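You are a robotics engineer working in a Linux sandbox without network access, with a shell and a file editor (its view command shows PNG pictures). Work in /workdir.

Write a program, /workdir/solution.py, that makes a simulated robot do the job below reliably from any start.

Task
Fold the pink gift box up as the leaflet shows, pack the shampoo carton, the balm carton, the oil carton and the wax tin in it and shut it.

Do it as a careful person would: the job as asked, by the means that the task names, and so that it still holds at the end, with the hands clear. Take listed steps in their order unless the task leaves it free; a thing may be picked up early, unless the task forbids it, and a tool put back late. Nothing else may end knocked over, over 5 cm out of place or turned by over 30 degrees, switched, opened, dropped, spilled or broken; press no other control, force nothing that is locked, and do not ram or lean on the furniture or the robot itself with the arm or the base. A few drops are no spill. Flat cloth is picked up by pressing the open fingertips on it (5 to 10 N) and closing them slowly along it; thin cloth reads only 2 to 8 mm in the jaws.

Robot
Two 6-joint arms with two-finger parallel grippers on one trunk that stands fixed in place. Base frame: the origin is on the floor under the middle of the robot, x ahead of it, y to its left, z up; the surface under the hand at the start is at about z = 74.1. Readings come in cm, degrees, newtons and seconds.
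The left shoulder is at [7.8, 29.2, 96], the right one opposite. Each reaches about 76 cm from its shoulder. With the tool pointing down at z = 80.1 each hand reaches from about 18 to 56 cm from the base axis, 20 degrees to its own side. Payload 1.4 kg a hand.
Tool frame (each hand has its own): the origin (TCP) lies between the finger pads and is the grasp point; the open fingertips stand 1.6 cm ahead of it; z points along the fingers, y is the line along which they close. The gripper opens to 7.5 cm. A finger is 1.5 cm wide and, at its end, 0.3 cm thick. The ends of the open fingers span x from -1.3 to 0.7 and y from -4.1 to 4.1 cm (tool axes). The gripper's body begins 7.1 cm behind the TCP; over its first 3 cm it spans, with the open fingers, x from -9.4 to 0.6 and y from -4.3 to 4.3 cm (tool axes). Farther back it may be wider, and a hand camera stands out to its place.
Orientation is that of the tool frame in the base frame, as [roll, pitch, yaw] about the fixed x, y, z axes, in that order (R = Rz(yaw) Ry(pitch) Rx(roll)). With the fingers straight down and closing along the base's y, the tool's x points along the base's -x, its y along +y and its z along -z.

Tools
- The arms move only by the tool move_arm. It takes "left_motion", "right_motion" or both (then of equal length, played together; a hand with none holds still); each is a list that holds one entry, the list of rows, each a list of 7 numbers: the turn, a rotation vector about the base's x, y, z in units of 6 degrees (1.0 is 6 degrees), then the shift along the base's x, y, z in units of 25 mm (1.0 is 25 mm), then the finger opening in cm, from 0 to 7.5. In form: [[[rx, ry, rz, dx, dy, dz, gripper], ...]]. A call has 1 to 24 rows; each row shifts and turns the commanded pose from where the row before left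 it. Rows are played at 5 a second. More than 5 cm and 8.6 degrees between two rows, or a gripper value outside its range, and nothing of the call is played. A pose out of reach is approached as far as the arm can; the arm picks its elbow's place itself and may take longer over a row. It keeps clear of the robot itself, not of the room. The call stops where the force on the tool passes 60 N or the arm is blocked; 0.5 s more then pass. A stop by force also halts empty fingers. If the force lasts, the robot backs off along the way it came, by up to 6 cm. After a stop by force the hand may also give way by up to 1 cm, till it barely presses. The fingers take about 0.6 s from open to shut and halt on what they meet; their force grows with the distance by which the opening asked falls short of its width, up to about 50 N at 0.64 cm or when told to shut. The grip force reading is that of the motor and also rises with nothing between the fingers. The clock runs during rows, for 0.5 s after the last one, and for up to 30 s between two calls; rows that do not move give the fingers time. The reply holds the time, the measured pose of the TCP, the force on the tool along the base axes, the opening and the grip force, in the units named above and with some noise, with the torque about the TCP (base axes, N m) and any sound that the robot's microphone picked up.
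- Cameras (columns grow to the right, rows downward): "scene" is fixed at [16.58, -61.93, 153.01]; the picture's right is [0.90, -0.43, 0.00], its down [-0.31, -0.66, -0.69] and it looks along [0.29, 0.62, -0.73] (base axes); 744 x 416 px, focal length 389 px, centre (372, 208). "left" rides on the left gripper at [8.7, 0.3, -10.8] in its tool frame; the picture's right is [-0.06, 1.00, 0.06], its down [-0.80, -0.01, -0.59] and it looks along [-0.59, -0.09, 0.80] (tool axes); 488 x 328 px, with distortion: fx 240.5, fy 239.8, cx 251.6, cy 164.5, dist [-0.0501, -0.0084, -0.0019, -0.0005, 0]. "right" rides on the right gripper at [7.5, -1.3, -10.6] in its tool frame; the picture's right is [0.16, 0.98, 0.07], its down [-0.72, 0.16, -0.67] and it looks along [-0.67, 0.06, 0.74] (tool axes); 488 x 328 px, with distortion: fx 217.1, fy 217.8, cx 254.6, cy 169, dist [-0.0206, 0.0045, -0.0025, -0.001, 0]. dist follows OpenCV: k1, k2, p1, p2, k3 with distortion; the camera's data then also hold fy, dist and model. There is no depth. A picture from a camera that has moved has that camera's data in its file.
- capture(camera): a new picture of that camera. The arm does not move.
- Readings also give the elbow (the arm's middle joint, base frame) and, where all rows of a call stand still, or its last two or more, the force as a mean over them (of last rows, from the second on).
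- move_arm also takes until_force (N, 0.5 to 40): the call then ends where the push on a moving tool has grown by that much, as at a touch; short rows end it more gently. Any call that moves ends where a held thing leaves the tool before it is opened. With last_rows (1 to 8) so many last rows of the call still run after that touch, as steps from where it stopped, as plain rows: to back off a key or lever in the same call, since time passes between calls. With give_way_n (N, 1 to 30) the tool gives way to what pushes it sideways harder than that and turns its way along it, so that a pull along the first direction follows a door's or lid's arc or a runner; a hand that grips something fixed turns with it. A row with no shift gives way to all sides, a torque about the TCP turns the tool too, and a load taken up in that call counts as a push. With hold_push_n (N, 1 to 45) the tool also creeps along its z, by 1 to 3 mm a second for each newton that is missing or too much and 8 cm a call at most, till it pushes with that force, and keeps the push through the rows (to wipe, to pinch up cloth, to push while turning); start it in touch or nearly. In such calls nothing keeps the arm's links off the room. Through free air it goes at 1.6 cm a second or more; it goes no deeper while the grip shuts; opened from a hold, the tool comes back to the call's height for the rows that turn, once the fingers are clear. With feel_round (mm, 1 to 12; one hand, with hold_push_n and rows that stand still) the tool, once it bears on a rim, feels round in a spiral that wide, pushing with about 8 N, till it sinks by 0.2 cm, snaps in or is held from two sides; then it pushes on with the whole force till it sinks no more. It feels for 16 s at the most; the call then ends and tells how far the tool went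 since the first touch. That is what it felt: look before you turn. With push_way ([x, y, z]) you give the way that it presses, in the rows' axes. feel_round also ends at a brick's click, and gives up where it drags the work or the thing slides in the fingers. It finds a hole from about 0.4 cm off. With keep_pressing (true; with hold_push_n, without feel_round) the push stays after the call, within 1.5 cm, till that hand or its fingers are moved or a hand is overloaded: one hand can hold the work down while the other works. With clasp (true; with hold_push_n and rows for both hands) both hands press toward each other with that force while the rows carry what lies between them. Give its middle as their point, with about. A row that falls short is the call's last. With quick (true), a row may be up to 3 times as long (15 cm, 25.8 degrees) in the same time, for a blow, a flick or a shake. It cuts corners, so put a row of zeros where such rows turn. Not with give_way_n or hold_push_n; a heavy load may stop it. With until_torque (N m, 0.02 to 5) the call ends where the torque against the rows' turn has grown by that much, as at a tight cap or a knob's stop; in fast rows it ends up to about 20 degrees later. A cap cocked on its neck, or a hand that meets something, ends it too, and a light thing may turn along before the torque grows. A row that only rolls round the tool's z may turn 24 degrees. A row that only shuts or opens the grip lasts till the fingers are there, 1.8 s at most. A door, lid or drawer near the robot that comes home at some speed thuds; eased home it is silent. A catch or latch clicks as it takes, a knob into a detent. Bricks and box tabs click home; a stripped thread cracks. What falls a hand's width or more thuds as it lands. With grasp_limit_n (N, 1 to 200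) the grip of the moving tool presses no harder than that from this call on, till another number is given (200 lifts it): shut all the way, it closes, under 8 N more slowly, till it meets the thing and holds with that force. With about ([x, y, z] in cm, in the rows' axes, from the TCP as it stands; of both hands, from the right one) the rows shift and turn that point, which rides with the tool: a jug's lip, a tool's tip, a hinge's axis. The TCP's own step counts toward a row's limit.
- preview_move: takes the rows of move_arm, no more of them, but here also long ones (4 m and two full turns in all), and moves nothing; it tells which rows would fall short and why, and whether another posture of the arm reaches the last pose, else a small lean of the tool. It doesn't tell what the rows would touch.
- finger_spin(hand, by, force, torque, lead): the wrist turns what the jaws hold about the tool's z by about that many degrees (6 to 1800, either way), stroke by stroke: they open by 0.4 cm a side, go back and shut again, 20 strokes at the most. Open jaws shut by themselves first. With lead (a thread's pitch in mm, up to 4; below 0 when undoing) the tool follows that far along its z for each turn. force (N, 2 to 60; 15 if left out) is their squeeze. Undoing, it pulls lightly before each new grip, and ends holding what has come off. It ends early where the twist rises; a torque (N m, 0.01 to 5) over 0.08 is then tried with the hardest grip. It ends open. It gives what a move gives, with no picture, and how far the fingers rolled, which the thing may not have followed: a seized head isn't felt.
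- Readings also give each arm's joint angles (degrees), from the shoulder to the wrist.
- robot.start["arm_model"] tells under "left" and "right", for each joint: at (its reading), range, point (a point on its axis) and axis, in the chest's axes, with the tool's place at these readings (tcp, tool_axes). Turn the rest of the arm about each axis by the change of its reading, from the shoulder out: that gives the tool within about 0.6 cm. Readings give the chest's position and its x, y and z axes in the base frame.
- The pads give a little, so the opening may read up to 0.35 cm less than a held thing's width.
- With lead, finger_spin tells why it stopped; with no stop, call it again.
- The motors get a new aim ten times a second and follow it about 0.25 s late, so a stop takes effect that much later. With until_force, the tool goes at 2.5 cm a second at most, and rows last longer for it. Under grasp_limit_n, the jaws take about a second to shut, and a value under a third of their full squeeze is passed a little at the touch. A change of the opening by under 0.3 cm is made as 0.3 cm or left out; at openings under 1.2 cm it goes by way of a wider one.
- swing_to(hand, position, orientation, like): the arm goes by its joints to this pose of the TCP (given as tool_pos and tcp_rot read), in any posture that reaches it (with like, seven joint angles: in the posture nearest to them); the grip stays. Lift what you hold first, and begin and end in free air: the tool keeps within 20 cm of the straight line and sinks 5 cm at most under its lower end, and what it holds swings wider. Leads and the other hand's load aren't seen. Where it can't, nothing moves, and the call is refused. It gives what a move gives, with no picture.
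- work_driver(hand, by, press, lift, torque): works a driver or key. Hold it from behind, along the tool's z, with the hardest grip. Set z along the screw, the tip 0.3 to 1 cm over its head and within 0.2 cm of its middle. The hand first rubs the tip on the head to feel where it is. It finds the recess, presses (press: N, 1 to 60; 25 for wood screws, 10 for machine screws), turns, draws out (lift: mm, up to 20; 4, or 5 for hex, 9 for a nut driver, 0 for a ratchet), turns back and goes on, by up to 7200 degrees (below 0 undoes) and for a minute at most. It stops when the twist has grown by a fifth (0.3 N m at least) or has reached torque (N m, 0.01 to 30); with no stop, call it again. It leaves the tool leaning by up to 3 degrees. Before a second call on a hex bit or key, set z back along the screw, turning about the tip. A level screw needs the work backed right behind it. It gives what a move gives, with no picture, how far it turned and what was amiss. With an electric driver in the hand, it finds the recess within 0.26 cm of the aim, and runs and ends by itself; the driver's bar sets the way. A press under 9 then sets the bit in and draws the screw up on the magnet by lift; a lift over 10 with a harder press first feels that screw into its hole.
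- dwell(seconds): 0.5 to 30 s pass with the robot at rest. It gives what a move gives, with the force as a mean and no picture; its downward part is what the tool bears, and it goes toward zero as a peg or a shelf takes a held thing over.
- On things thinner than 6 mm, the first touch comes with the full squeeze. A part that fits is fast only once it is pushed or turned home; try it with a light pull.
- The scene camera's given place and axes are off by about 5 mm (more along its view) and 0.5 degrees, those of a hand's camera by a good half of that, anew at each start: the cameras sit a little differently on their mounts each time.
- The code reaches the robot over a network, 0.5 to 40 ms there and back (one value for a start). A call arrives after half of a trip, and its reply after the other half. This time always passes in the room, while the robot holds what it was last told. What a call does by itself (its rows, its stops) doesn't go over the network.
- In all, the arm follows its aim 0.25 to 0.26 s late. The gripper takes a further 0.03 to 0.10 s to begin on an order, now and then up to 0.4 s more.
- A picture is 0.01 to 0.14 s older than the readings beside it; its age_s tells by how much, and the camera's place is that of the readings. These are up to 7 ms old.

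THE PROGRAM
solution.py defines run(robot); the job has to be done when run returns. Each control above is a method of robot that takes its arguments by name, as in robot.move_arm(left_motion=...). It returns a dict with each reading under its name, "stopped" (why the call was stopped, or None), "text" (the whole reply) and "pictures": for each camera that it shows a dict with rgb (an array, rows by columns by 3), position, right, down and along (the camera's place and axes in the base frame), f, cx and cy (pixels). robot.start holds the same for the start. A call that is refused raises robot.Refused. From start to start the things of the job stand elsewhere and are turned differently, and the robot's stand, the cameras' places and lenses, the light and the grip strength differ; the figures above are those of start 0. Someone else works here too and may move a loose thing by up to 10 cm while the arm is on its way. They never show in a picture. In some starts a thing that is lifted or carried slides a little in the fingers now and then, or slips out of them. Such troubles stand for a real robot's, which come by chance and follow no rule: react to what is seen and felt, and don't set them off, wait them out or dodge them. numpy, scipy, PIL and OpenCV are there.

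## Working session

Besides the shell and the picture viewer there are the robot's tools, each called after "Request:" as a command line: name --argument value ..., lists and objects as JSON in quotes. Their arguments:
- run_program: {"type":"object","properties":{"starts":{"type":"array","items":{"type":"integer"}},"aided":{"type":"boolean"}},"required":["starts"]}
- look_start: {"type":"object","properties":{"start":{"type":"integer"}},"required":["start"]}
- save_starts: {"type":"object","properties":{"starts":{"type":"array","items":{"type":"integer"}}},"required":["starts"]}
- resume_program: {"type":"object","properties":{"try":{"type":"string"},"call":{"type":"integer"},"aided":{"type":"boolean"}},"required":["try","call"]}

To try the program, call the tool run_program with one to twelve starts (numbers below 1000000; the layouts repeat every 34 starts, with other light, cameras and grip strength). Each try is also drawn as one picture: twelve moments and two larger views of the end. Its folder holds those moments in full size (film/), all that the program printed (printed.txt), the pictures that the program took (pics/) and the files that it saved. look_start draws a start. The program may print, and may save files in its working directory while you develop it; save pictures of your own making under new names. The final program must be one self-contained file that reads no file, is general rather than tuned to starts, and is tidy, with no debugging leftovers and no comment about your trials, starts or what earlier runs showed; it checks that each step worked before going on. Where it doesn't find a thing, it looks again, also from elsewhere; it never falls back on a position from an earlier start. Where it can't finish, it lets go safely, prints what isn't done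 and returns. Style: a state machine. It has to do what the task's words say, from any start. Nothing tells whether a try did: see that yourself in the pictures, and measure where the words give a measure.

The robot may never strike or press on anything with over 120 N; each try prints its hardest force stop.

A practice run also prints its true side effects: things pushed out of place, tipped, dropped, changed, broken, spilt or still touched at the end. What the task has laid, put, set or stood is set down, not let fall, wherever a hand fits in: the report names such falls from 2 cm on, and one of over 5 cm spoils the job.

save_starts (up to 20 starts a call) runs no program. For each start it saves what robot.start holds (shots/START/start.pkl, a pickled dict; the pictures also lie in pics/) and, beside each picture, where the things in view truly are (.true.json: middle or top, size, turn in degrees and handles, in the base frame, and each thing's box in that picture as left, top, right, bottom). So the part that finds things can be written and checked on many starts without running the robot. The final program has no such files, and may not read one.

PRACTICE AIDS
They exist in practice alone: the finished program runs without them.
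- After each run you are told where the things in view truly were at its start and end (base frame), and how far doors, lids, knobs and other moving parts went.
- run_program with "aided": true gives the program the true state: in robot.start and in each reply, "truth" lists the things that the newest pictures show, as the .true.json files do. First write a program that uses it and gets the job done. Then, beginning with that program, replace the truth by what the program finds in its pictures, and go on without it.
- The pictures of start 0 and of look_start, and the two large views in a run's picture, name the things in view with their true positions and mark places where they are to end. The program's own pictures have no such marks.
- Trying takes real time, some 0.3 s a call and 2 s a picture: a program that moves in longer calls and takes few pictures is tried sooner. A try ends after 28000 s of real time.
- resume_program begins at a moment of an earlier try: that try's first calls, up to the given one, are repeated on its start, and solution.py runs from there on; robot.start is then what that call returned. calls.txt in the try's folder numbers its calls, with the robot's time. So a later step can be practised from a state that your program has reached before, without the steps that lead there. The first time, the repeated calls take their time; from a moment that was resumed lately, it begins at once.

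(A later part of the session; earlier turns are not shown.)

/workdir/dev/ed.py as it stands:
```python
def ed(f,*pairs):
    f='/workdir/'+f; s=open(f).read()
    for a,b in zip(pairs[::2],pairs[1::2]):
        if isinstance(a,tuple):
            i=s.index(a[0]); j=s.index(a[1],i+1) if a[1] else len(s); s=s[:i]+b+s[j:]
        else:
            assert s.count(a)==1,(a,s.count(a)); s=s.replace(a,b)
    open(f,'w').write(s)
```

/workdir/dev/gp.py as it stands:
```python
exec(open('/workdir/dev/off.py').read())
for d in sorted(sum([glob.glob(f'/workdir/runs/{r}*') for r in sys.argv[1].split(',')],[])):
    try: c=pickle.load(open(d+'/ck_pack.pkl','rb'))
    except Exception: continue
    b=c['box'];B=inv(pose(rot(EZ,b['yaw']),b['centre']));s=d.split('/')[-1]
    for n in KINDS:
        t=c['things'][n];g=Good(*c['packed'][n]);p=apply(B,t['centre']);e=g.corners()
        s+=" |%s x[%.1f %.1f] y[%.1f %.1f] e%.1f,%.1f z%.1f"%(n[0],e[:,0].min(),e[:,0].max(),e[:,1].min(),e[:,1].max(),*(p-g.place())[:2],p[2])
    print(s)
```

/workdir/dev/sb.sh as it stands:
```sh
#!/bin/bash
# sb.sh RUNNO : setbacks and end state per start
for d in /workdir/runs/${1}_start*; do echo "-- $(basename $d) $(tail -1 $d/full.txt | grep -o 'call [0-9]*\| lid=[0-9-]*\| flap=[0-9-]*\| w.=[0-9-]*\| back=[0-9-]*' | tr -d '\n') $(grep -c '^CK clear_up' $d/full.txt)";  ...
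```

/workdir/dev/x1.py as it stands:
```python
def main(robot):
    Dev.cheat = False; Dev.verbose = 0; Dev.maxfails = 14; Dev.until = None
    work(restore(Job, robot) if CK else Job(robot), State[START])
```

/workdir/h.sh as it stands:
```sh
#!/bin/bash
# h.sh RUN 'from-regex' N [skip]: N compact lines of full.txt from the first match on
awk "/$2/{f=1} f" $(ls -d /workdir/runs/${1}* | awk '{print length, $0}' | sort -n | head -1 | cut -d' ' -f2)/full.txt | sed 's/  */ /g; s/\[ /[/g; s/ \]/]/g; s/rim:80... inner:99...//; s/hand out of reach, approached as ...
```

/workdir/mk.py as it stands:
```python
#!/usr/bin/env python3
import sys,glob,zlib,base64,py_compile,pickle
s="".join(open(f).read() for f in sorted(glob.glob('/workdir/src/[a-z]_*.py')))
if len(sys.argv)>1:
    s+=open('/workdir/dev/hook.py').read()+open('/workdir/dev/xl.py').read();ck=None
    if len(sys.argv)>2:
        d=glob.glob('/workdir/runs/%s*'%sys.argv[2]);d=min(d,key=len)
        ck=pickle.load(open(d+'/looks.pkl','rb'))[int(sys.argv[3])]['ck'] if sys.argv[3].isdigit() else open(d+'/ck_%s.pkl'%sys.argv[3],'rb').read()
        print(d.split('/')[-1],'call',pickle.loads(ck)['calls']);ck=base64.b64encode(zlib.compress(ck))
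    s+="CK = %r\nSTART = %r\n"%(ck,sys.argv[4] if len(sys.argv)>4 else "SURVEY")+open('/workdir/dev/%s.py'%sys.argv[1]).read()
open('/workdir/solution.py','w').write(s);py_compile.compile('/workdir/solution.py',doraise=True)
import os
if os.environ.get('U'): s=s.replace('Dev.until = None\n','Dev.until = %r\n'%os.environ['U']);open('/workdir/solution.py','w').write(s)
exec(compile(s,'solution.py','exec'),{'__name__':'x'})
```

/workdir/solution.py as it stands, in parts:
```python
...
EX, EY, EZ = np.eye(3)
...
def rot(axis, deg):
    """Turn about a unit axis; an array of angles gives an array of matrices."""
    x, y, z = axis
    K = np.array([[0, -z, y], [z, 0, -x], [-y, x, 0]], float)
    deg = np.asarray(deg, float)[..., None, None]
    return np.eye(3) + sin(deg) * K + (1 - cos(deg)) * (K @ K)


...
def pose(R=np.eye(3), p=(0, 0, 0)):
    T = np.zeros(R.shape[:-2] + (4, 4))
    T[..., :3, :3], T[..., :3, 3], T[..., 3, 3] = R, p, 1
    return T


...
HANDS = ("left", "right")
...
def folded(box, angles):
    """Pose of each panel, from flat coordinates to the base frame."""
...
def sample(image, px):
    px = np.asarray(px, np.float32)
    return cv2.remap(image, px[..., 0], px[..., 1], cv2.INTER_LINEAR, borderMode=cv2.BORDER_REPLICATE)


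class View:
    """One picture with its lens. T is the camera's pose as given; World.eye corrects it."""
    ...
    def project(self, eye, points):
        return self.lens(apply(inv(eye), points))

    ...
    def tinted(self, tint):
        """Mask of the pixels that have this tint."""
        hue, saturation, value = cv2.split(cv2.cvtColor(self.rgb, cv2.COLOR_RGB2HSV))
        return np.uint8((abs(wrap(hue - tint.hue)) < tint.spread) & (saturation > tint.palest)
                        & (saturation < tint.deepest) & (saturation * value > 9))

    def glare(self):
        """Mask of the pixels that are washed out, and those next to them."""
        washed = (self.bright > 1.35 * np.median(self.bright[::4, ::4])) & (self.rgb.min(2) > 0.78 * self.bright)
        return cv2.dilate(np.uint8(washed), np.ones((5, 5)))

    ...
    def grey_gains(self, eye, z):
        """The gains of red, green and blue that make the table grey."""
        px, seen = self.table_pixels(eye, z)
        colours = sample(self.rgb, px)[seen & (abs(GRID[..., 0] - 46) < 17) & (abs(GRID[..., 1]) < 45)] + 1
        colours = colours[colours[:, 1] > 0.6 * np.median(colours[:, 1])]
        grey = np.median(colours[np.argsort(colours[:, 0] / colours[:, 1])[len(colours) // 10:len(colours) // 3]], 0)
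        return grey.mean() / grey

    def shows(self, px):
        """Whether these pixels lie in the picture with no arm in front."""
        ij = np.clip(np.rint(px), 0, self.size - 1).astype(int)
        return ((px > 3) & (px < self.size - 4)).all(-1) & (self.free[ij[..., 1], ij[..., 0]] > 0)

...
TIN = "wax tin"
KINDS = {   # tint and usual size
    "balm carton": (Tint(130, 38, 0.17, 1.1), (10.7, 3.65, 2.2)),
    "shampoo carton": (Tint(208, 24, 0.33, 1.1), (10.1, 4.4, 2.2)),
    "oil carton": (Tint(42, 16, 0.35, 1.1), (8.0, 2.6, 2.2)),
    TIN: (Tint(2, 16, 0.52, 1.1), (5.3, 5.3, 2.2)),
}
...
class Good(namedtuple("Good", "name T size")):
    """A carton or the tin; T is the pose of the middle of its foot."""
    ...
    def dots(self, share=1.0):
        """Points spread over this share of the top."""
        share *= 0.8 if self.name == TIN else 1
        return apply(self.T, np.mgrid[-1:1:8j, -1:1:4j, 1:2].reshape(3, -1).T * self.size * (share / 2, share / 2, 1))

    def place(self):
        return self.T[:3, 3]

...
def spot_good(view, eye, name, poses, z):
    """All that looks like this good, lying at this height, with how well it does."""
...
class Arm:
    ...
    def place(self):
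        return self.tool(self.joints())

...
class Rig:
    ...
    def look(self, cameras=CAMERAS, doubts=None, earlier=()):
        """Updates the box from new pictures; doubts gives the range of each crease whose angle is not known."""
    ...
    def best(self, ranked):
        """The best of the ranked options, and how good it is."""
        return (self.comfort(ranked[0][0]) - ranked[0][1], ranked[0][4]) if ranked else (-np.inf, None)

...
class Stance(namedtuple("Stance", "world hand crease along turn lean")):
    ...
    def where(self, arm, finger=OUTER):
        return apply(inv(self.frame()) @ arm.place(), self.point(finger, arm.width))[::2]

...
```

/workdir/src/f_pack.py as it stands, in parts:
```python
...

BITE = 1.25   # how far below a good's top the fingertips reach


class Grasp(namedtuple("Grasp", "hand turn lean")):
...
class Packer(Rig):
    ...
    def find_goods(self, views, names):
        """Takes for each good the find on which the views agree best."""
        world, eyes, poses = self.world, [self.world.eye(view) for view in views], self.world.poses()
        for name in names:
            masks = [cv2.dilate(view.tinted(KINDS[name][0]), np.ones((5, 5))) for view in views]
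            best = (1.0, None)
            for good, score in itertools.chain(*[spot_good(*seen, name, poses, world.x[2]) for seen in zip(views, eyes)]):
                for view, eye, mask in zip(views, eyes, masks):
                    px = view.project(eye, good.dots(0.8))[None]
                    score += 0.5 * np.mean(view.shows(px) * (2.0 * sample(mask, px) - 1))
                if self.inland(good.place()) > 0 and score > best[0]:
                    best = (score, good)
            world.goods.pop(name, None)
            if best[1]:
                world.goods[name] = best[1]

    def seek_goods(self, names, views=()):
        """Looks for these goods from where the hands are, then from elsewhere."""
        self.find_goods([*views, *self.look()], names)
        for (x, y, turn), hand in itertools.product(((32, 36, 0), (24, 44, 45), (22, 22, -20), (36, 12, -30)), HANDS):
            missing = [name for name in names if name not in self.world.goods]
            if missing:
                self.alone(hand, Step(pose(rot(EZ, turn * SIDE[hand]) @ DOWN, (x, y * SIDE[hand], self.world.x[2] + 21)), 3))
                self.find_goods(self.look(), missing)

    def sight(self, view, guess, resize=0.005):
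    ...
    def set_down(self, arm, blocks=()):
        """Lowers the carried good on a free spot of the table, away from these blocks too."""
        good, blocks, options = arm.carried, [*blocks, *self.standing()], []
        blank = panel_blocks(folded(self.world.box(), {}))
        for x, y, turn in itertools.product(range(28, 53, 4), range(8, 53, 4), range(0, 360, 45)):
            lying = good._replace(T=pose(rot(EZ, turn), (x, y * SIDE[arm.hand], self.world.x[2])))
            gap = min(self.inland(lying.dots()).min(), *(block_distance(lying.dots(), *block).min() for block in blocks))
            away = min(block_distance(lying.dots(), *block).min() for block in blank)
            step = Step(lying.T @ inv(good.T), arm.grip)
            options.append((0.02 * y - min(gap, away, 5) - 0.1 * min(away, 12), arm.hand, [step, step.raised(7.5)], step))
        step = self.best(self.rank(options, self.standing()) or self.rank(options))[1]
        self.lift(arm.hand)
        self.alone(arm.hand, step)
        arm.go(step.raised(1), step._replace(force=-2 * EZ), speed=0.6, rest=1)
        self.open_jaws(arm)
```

View /workdir/v/a.png

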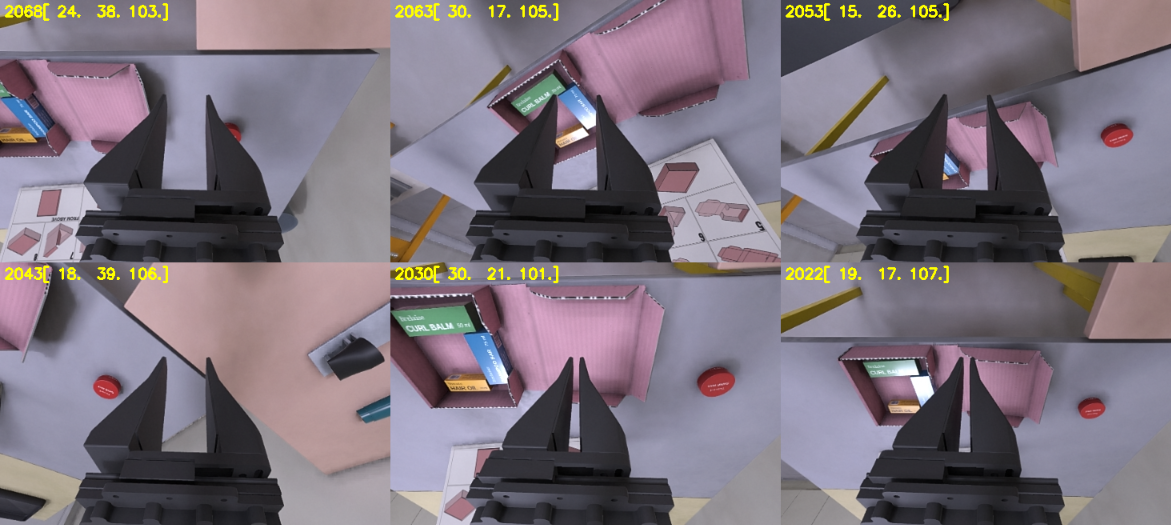

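```bash
cd /workdir && cat > /tmp/t.py <<'EOF'
exec(open('/workdir/solution.py').read())
import json,glob
from PIL import Image
def load(f,cam):
    d=json.load(open(f[:-3]+'json'));d['rgb']=np.array(Image.open(f).convert('RGB'));return d
z=73.8;D='runs/136_start65/pics/'
def view(n,cam):
    f=glob.glob(D+f'{n}_{cam}.png')[0];p=load(f,cam);v=View(cam,p);return View(cam,p,v.grey_gains(v.T,z))
print([f.split('/')[-1] for f in sorted(glob.glob(D+'204[3-5]*png'))])
poses=folded(pose(rot(EZ,3),(45.5,-0.1,z)),{})
vs=[view(2043,'left'),view(2053,'left'),view(2045,'scene')]
for v in vs:
    for g,s in spot_good(v,v.T,TIN,poses,z):
        votes=[]
        for w in vs:
            m=cv2.dilate(w.tinted(KINDS[TIN][0]),np.ones((5,5)));px=w.project(w.T,g.dots(0.8))[None]
            votes.append((round(0.5*np.mean(w.shows(px)*(2.0*sample(m,px)-1)),2),round(sample(w.glare(),px).mean(),2)))
        print(v.camera,g.place().round(1),round(s,2),votes)
w=vs[2];g=Good(TIN,pose(p=(50.9,43.3,z)),np.array([5.1,5.1,1.9]));px=w.project(w.T,g.dots(0.8))[None]
print(sample(w.rgb,px)[0].mean(0),np.median(w.bright),sample(w.glare(),px).mean(),sample(cv2.dilate(w.tinted(KINDS[TIN][0]),np.ones((5,5))),px).mean())
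EOF
python3 /tmp/t.py
```

```text
['2043_left.png', '2044_right.png', '2045_scene.png']
left [50.4 44.1 73.8] 0.85 [(np.float64(0.5), np.float64(0.0)), (np.float64(0.19), np.float64(0.0)), (np.float64(-0.44), np.float64(1.0))]
left [53.1 43.1 73.8] 0.89 [(np.float64(-0.09), np.float64(0.0)), (np.float64(0.5), np.float64(0.0)), (np.float64(-0.5), np.float64(0.53))]
scene [50.9 43.7 73.8] 0.45 [(np.float64(0.47), np.float64(0.0)), (np.float64(0.38), np.float64(0.0)), (np.float64(-0.5), np.float64(1.0))]
[252.2091  250.72104 234.85863] 185.84305 1.0 0.0
```

View /workdir/runs/136_start61/film.png

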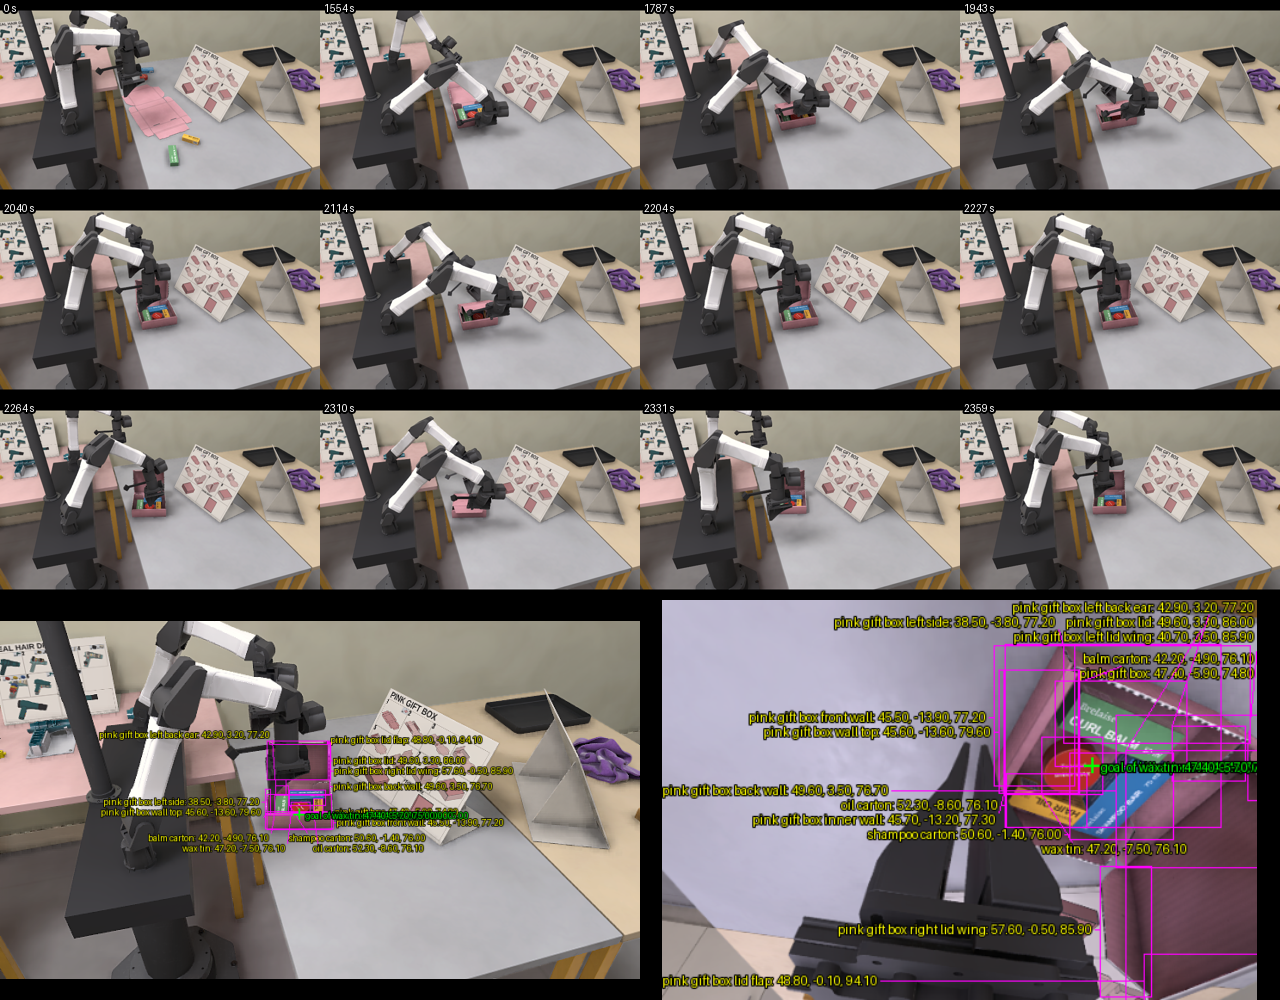

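```bash
cd /workdir && cat > /tmp/e.py <<'EOF'
exec(open('dev/ed.py').read())
ed('src/f_pack.py',
'''        """Takes for each good the find on which the views agree best."""''',
'''        """Takes for each good the find on which the views agree best. Where there is glare, a view has no say."""''',
'''            masks = [cv2.dilate(view.tinted(KINDS[name][0]), np.ones((5, 5))) for view in views]
''','''            votes = [np.where(cv2.dilate(view.tinted(KINDS[name][0]), np.ones((5, 5))), 1, view.glare() - 1.0) for view in views]
''',
'''                for view, eye, mask in zip(views, eyes, masks):''','''                for view, eye, vote in zip(views, eyes, votes):''',
'''(2.0 * sample(mask, px) - 1))''','''sample(vote, px))''',
'''        self.find_goods([*views, *self.look()], names)
        for (x, y, turn), hand in itertools.product(((32, 36, 0), (24, 44, 45), (22, 22, -20), (36, 12, -30)), HANDS):
''','''        self.find_goods([*views, *self.look()], names)
        earlier = []
        for (x, y, turn), hand in itertools.product(LOOKOUTS, HANDS):
''',
'''                self.find_goods(self.look(), missing)
''','''                views = self.look()
                self.find_goods(earlier + views, missing)
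                earlier += [view for view in views if view.camera == hand]
''',
'''BITE = 1.25   # how far below a good's top the fingertips reach
''','''BITE = 1.25   # how far below a good's top the fingertips reach
LOOKOUTS = ((32, 36, 0), (24, 44, 45), (22, 22, -20), (36, 12, -30), (38, 24, 0))   # x, y and turn of the left hand
''',
'''itertools.product(range(28, 53, 4), range(8, 53, 4), range(0, 360, 45))''','''itertools.product(range(32, 53, 4), range(8, 49, 4), range(0, 360, 45))''')
EOF
python3 /tmp/e.py; ./mk.py x1; sed -i 's/Dev.verbose = 0; Dev.maxfails = 14/Dev.verbose = 0; Dev.maxfails = 3/' solution.py
```

```text
(no output)
```

Request:
run_program --starts '[61,65]' --aided true

```text
start 61: the program ran to its end; ended at 1860 s after 1294 calls; force stops 1, the hardest at 60 N; side effects: none; picture: runs/137_start61/film.png
truly, at the start (base frame, cm): pink gift box middle [50.4, -15.5, 74.8], turned 12.0 degrees; shampoo carton middle [53.7, 34.9, 75.7], turned 172.0 degrees; pink gift box inside top [50.4, -15.3, 75.0], turned 12.0 degrees; balm carton middle [48.9, -47.2, 75.8], turned 79.0 degrees; oil carton middle [60.2, -39.7, 75.8], turned 141.0 degrees; wax tin middle [50.1, 25.2, 75.8], turned 102.0 degrees; pink gift box left lid wing middle [35.7, 2.6, 74.8], turned to 0.0 degrees (shut 90.0, open 0.0); pink gift box lid flap middle [44.1, 13.9, 74.8], turned to 0.0 degrees (shut 90.0, open 0.0); pink gift box lid middle [46.1, 4.6, 74.8], turned to 0.0 degrees (shut 90.0, open 0.0); pink gift box left side middle [39.1, -17.9, 74.8], turned to 0.0 degrees (shut 90.0, open 0.0); pink gift box left front ear middle [41.4, -28.4, 74.8], turned to -0.0 degrees (shut 90.0, open 0.0); pink gift box left back ear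 middle [37.0, -7.7, 74.8], turned to 0.0 degrees (shut 90.0, open 0.0); pink gift box back wall middle [48.2, -5.2, 74.8], turned to -0.0 degrees (shut 90.0, open 0.0); pink gift box right lid wing middle [56.3, 7.1, 74.8], turned to 0.0 degrees (shut 90.0, open 0.0); pink gift box front wall middle [52.6, -25.8, 74.8], turned to -0.0 degrees (shut 90.0, open 0.0); pink gift box wall top middle [53.2, -28.4, 74.8], turned to -0.0 degrees (shut 90.0, open 0.0)
truly, at the end (base frame, cm): pink gift box wall top middle [47.5, -24.9, 79.6], turned to 82.5 degrees (shut 90.0, open 0.0); pink gift box front wall middle [47.5, -25.3, 77.2], turned to 89.4 degrees (shut 90.0, open 0.0); pink gift box inner wall middle [47.5, -24.5, 77.3], turned to 96.5 degrees (shut 90.0, open 0.0); pink gift box lid flap middle [47.5, -24.1, 77.6], turned to 86.9 degrees (shut 90.0, open 0.0); pink gift box left side middle [38.3, -17.2, 77.2], turned to 89.6 degrees (shut 90.0, open 0.0); pink gift box left lid wing middle [38.8, -16.8, 77.7], turned to 92.2 degrees (shut 90.0, open 0.0); pink gift box lid middle [47.4, -16.4, 79.5], turned to 92.7 degrees (shut 90.0, open 0.0); pink gift box right side middle [56.6, -17.0, 77.2], turned to 89.2 degrees (shut 90.0, open 0.0); pink gift box back wall middle [47.4, -8.8, 77.2], turned to 87.3 degrees (shut 90.0, open 0.0)
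truly, parts that move: pink gift box left lid wing turns from 90 (shut) to 0 (open) degrees: 0 at the start, 0 to 164.3 on the way, 92.2 at the end; pink gift box lid flap turns from 90 (shut) to 0 (open) degrees: 0 at the start, 0 to 116.4 on the way, 86.9 at the end; pink gift box lid turns from 90 (shut) to 0 (open) degrees: 0 at the start, 0 to 92.7 on the way, 92.7 at the end; pink gift box left side turns from 90 (shut) to 0 (open) degrees: 0 at the start, 0 to 145.4 on the way, 89.6 at the end; pink gift box left front ear turns from 90 (shut) to 0 (open) degrees: -0 at the start, -18.1 to 172 on the way, 89.6 at the end; pink gift box left back ear turns from 90 (shut) to 0 (open) degrees: 0 at the start, -18.2 to 172 on the way, 89.4 at the end; pink gift box back wall turns from 90 (shut) to 0 (open) degrees: -0 at the start, -0.7 to 90.6 on the way, 87.3 at the end; pink gift box right lid wing turns from 90 (shut) to 0 (open) degrees: 0 at the start, 0 to 172 on the way, 98.6 at the end

start 65: the program ran to its end; ended at 1855 s after 1344 calls; force stops 0; side effects: none; picture: runs/137_start65/film.png
truly, at the start (base frame, cm): pink gift box middle [47.2, -1.2, 73.8], turned -2.0 degrees; shampoo carton middle [49.6, -28.5, 74.9], turned 110.0 degrees; pink gift box inside top [47.2, -1.0, 74.0], turned -2.0 degrees; balm carton middle [62.8, -21.7, 74.8], turned 68.0 degrees; oil carton middle [42.7, 46.1, 74.8], turned -145.0 degrees; wax tin middle [50.9, 43.3, 74.7], turned -76.0 degrees; pink gift box left front ear middle [35.4, -11.6, 73.8], turned to -0.0 degrees (shut 90.0, open 0.0); pink gift box left side middle [35.7, -0.9, 73.8], turned to 0.0 degrees (shut 90.0, open 0.0); pink gift box left back ear middle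 [36.0, 9.6, 73.8], turned to 0.0 degrees (shut 90.0, open 0.0); pink gift box left lid wing middle [37.3, 19.9, 73.8], turned to 0.0 degrees (shut 90.0, open 0.0); pink gift box front wall middle [46.9, -11.7, 73.8], turned to -0.0 degrees (shut 90.0, open 0.0); pink gift box wall top middle [46.8, -14.4, 73.8], turned to -0.0 degrees (shut 90.0, open 0.0); pink gift box inner wall middle [46.7, -17.1, 73.8], turned to 0.0 degrees (shut 90.0, open 0.0); pink gift box back wall middle [47.5, 9.3, 73.8], turned to -0.0 degrees (shut 90.0, open 0.0); pink gift box lid middle [47.8, 19.3, 73.8], turned to 0.0 degrees (shut 90.0, open 0.0); pink gift box lid flap middle [48.0, 28.8, 73.8], turned to 0.0 degrees (shut 90.0, open 0.0)
truly, at the end (base frame, cm): pink gift box back wall middle [46.5, 15.6, 76.2], turned to 87.3 degrees (shut 90.0, open 0.0); pink gift box left lid wing middle [40.0, 6.0, 76.7], turned to 93.7 degrees (shut 90.0, open 0.0); pink gift box lid middle [48.3, 8.2, 78.5], turned to 92.7 degrees (shut 90.0, open 0.0); pink gift box left side middle [39.5, 5.4, 76.2], turned to 90.8 degrees (shut 90.0, open 0.0); pink gift box right side middle [57.4, 9.7, 76.2], turned to 89.2 degrees (shut 90.0, open 0.0); pink gift box lid flap middle [50.0, 0.7, 76.6], turned to 86.9 degrees (shut 90.0, open 0.0); pink gift box wall top middle [50.2, -0.1, 78.6], turned to 80.6 degrees (shut 90.0, open 0.0); pink gift box inner wall middle [50.1, 0.3, 76.3], turned to 98.5 degrees (shut 90.0, open 0.0); pink gift box front wall middle [50.3, -0.4, 76.2], turned to 89.5 degrees (shut 90.0, open 0.0)
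truly, parts that move: pink gift box left front ear turns from 90 (shut) to 0 (open) degrees: -0 at the start, -66.8 to 172 on the way, 89.6 at the end; pink gift box left side turns from 90 (shut) to 0 (open) degrees: 0 at the start, 0 to 160.2 on the way, 90.8 at the end; pink gift box left back ear turns from 90 (shut) to 0 (open) degrees: 0 at the start, -67.1 to 172 on the way, 92.2 at the end; pink gift box left lid wing turns from 90 (shut) to 0 (open) degrees: 0 at the start, 0 to 172 on the way, 93.7 at the end; pink gift box front wall turns from 90 (shut) to 0 (open) degrees: -0 at the start, -0.1 to 90.6 on the way, 89.5 at the end; pink gift box wall top turns from 90 (shut) to 0 (open) degrees: -0 at the start, -0.2 to 107 on the way, 80.6 at the end; pink gift box inner wall turns from 90 (shut) to 0 (open) degrees: 0 at the start, 0 to 109 on the way, 98.5 at the end; pink gift box back wall turns from 90 (shut) to 0 (open) degrees: -0 at the start, -0.3 to 90.6 on the way, 87.3 at the end
```

```bash
cd /workdir; dev/sb.sh 137; grep -B3 -m1 bend_flap runs/137_start61/full.txt | cut -c1-120;  ./h.sh 137_start61 'bend_flap' 62 | cut -c1-85
```

```text
-- 137_start61 call 1294 w-=92 flap=87 lid=93 back=87 w+=99 1
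1 the right arm was stopped after_stop ['fold_sides', 'crease', 'f']
1 the box has crept away crease ['fold_sides', 'crease']
1 the balm carton is not where it was confirm ['pack', 'f', 'pick']
|b x[-6.7 -2.9] y[-4.7 5.8] z1.3 |s x[-3.3 7.0] y[2.4 7.0] z1.2 |o x[3.6 6.3] y[-5.7 2.6] z1.3 |w x[-3.2 2.2] y[-4.4 1.1] z1.3
-- 137_start65 call 1344 w-=94 back=87 lid=93 flap=87 w+=95 1
2 the shampoo carton does not go into its place stow ['pack', 'f', 'stow']
1 the oil carton is not where it was confirm ['pack', 'f', 'pick']
|b x[-7.5 -3.8] y[-5.0 5.5] z1.3 |s x[-3.7 6.1] y[2.7 7.7] z1.4 |o x[4.3 7.7] y[-4.7 3.1] z1.3 |w x[-2.1 3.0] y[-4.5 0.8] z1.2
 look#137 c1223 lrs 0.86 [ 0.2 -0.1  0.   0.1] lid:59/60 back:91/91
  l [0.1 2.4 7.8] m [ 0.2 -0.5  1. ] F [ 2 -2 -2] g6.3/0 lid=63 box=47.2,-16.9,1,t0
 look#138 c1227 lrs 0.84 [ 0.1 -0.1  0.   0.4] lid:64/63 back:90/91
  bend_flap left back 0 -90 35 right front 0 90 4 71.0 1.5
 bend_flap left back 0 -90 35 right front 0 90 4 71.0 1.5
 r [0. -8.2 12.1] m [0. -0.1 0.2] F [3 -1 1] g0.1/0 
 r [0. -8.1 12.] m [0. -0. 0.1] F [3 -1 0] g0.1/0 
 look#139 c1230 r 0.94 [0.1 -0.1 0. 0.4] 
 r [-0. -8.4 10.3] m [-0. -0. -0.] F [0 -1 0] g0.1/0 
 r [-0.1 -7.7 9.1] m [-0.1 0. -0.1] F [-1 2 -2] g0.1/0 flap=73 lid=67
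 l [0.1 2.9 7.7] m [0.2 0. 0.8] F [0 -1 -3] g6.3/0 flap=76 lid=65
 r [-0. -7.4 8.5] m [-0. -0. -0.3] F [4 1 -1] g0.1/0 flap=88
 l [0. 2.9 7.6] m [0.1 0. 0.8] F [0 -4 -3] g6.3/1 
 r [0. -6.8 8.2] m [0. 0.1 -0.3] F [-1 4 -1] g0.1/0 flap=101 lid=67
 l [-0. 2.9 7.6] m [0.1 -0. 0.7] F [3 -6 -3] g6.3/1 
 r [0. -6.4 8.2] m [0. -0. -0.2] F [-3 5 1] g0.1/0 flap=110
 l [0. 2.9 7.6] m [0.1 0. 0.8] F [1 -2 -3] g6.3/1 
 r [0. -6.5 8.2] m [-0. -0. -0.2] F [-1 4 -2] g0.1/0 
 l [-0. 2.9 7.6] m [0.1 -0. 0.7] F [1 -4 -4] g6.3/1 
 look#140 c1244 lrs 0.86 [0.3 -0.1 0. 0.2] flap:97/110
 r [-0.3 -6.5 8.1] m [-0. -0.1 -0.2] F [0 3 -1] g0.1/0 
 l [-0.3 2.9 7.6] m [0.1 0. 0.8] F [1 -4 -3] g6.3/0 
 r [-0.3 -6.3 8.1] m [0. 0.1 -0.2] F [-1 3 -1] g0.1/0 flap=114
 l [-0.3 2.9 7.6] m [0.1 0. 0.7] F [1 -4 -3] g6.3/1 
 look#141 c1251 lrs 0.85 [0.3 -0.1 0. 0.1] flap:97/114
 l [-0.3 3.3 8.] m [0. 0.1 0.5] F [1 -2 -3] g6.3/0 
 r [-0.2 -6.2 8.] m [0. 0.1 -0.4] F [-2 4 -1] g0.1/0 flap=116
 l [-0.6 3.4 7.7] m [-0.2 0. -0.] F [-2 -2 -2] g6.6/1 flap=109 lid=72 back=86
 r [-0.2 -6.2 7.9] m [-0. 0.1 -0.4] F [-2 4 -1] g0.1/0 
 l [-0.7 3.5 7.3] m [-0.3 0.2 -0.3] F [1 -4 -4] g6.5/0 
 r [-0.2 -6.2 7.4] m [0. 0.2 -0.5] F [0 3 -2] g0.1/0 lid=75 be-=89
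 l [-0.7 3.3 7.1] m [-0.3 0.2 -0.2] F [2 -4 -4] g6.3/1 flap=113 lid=72 back=88
 r [-0.2 -6.4 6.7] m [0. 0.1 -0.5] F [0 2 -1] g0.1/0 lid=76
 l [-0.7 3.3 6.8] m [-0.3 0.3 -0.3] F [4 -6 -3] g6.3/0 
 r [-0.2 -6.4 6.] m [0. 0.2 -0.4] F [0 3 -1] g0.1/0 lid=79 back=86
 l [-0.7 3.2 6.6] m [-0.4 0.3 -0.2] F [3 -7 -3] g6.2/0 
 r [-0.2 -6.4 5.3] m [0.1 0.2 -0.3] F [1 3 0] g0.1/0 flap=111 lid=82
 l [-0.7 3.1 6.3] m [-0.4 0.3 -0.2] F [3 -5 -3] g6.3/0 
 r [-0.2 -6.5 4.8] m [0. 0.2 -0.4] F [-1 2 -1] g0.1/0 
 l [-0.7 3. 6.2] m [-0.3 0.3 -0.1] F [2 -6 -3] g6.2/0 
 r [-0.2 -6.5 4.8] m [0. 0.2 -0.4] F [0 3 0] g0.1/0 
 l [-0.6 3.1 6.3] m [-0.2 0.3 0.1] F [-1 -1 -3] g6.3/0 
 r [-0.2 -8.9 7.4] m [-0. -0. -0.4] F [4 -1 0] g0.1/0 flap=91 box=47.5,-17.1,1,t0
 l [-0.5 2.8 6.1] m [-0.1 0.1 0.1] F [2 -1 -3] g6.0/0 lid=85
 r [-0.3 -7.7 10.5] m [-0. 0.1 -0.] F [1 0 0] g1.8/0 
 look#142 c1274 lrs 0.90 [0.1 -0.1 0. -0.5] lid:84/85
 look#143 c1277 lrs 0.91 [0.1 -0.1 0. -0.5] flap:77/91
 r [-0.3 -7.8 8.6] m [-0.1 0. -0.2] F [0 0 -1] g1.8/0 
 r [-0.3 -7.9 8.5] m [-0.1 -0.1 -0.3] F [1 0 0] g1.8/0 
 r [-0.2 -7.9 8.6] m [0. -0.1 -0.1] F [1 1 0] g1.8/0 
 r [-0.1 -7.9 5.2] m [0.2 -0.1 0.1] F [0 1 -9] g1.8/0 flap=87 lid=93
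 l [-0.6 5.8 4.9] m [-0.1 0.1 -0.2] F [2 -2 0] g6.0/0 
 l [-0.7 5.7 9.7] m [-0.1 -0.1 -0.2] F [2 -2 0] g7.5/0 
 r [0.2 -7.1 5.6] m [0.3 -0.1 0.5] F [0 0 1] g1.8/0 
 r [0.4 -7.2 9.8] m [0.2 -0.1 0.3] F [3 1 1] g1.8/0 
 look#144 c1288 lrs 0.90 [0.2 -0.1 0. -0.4] flap:77/87 lid:92/93 back:86/87
CK shut c1288 t=1845 w-=92 flap=87 lid=93 s-=90 fe-=90 be-=89 back=87 w+=99 front=89 
 cpu 23
== clear_up
 l [-15.5 53.5 17.6] m [-0.1 0.2 0.2] F [0 0 0] g7.5/0 
 r [-16. -18.5 17.3] m [0.2 0.1 -0.1] F [-1 -1 0] g1.8/0 
 realign right [0.4 0.7 -0.3 -0.9 0.5 0.4] [0.2 -0.4 0.4 -0.4 0.3 0.1] False
 look#145 c1294 lrs 0.88 [0.2 -0.1 0. -0.4] flap:77/87 lid:92/93 back:87/87
CK clear_up c1294 t=1860 w-=92 flap=87 lid=93 s-=90 fe-=90 be-=89 back=87 w+=99 front
 cpu 7
END call 1294 t=1860 w-=92 flap=87 lid=93 s-=90 fe-=90 be-=89 back=87 w+=99 front=89 
```

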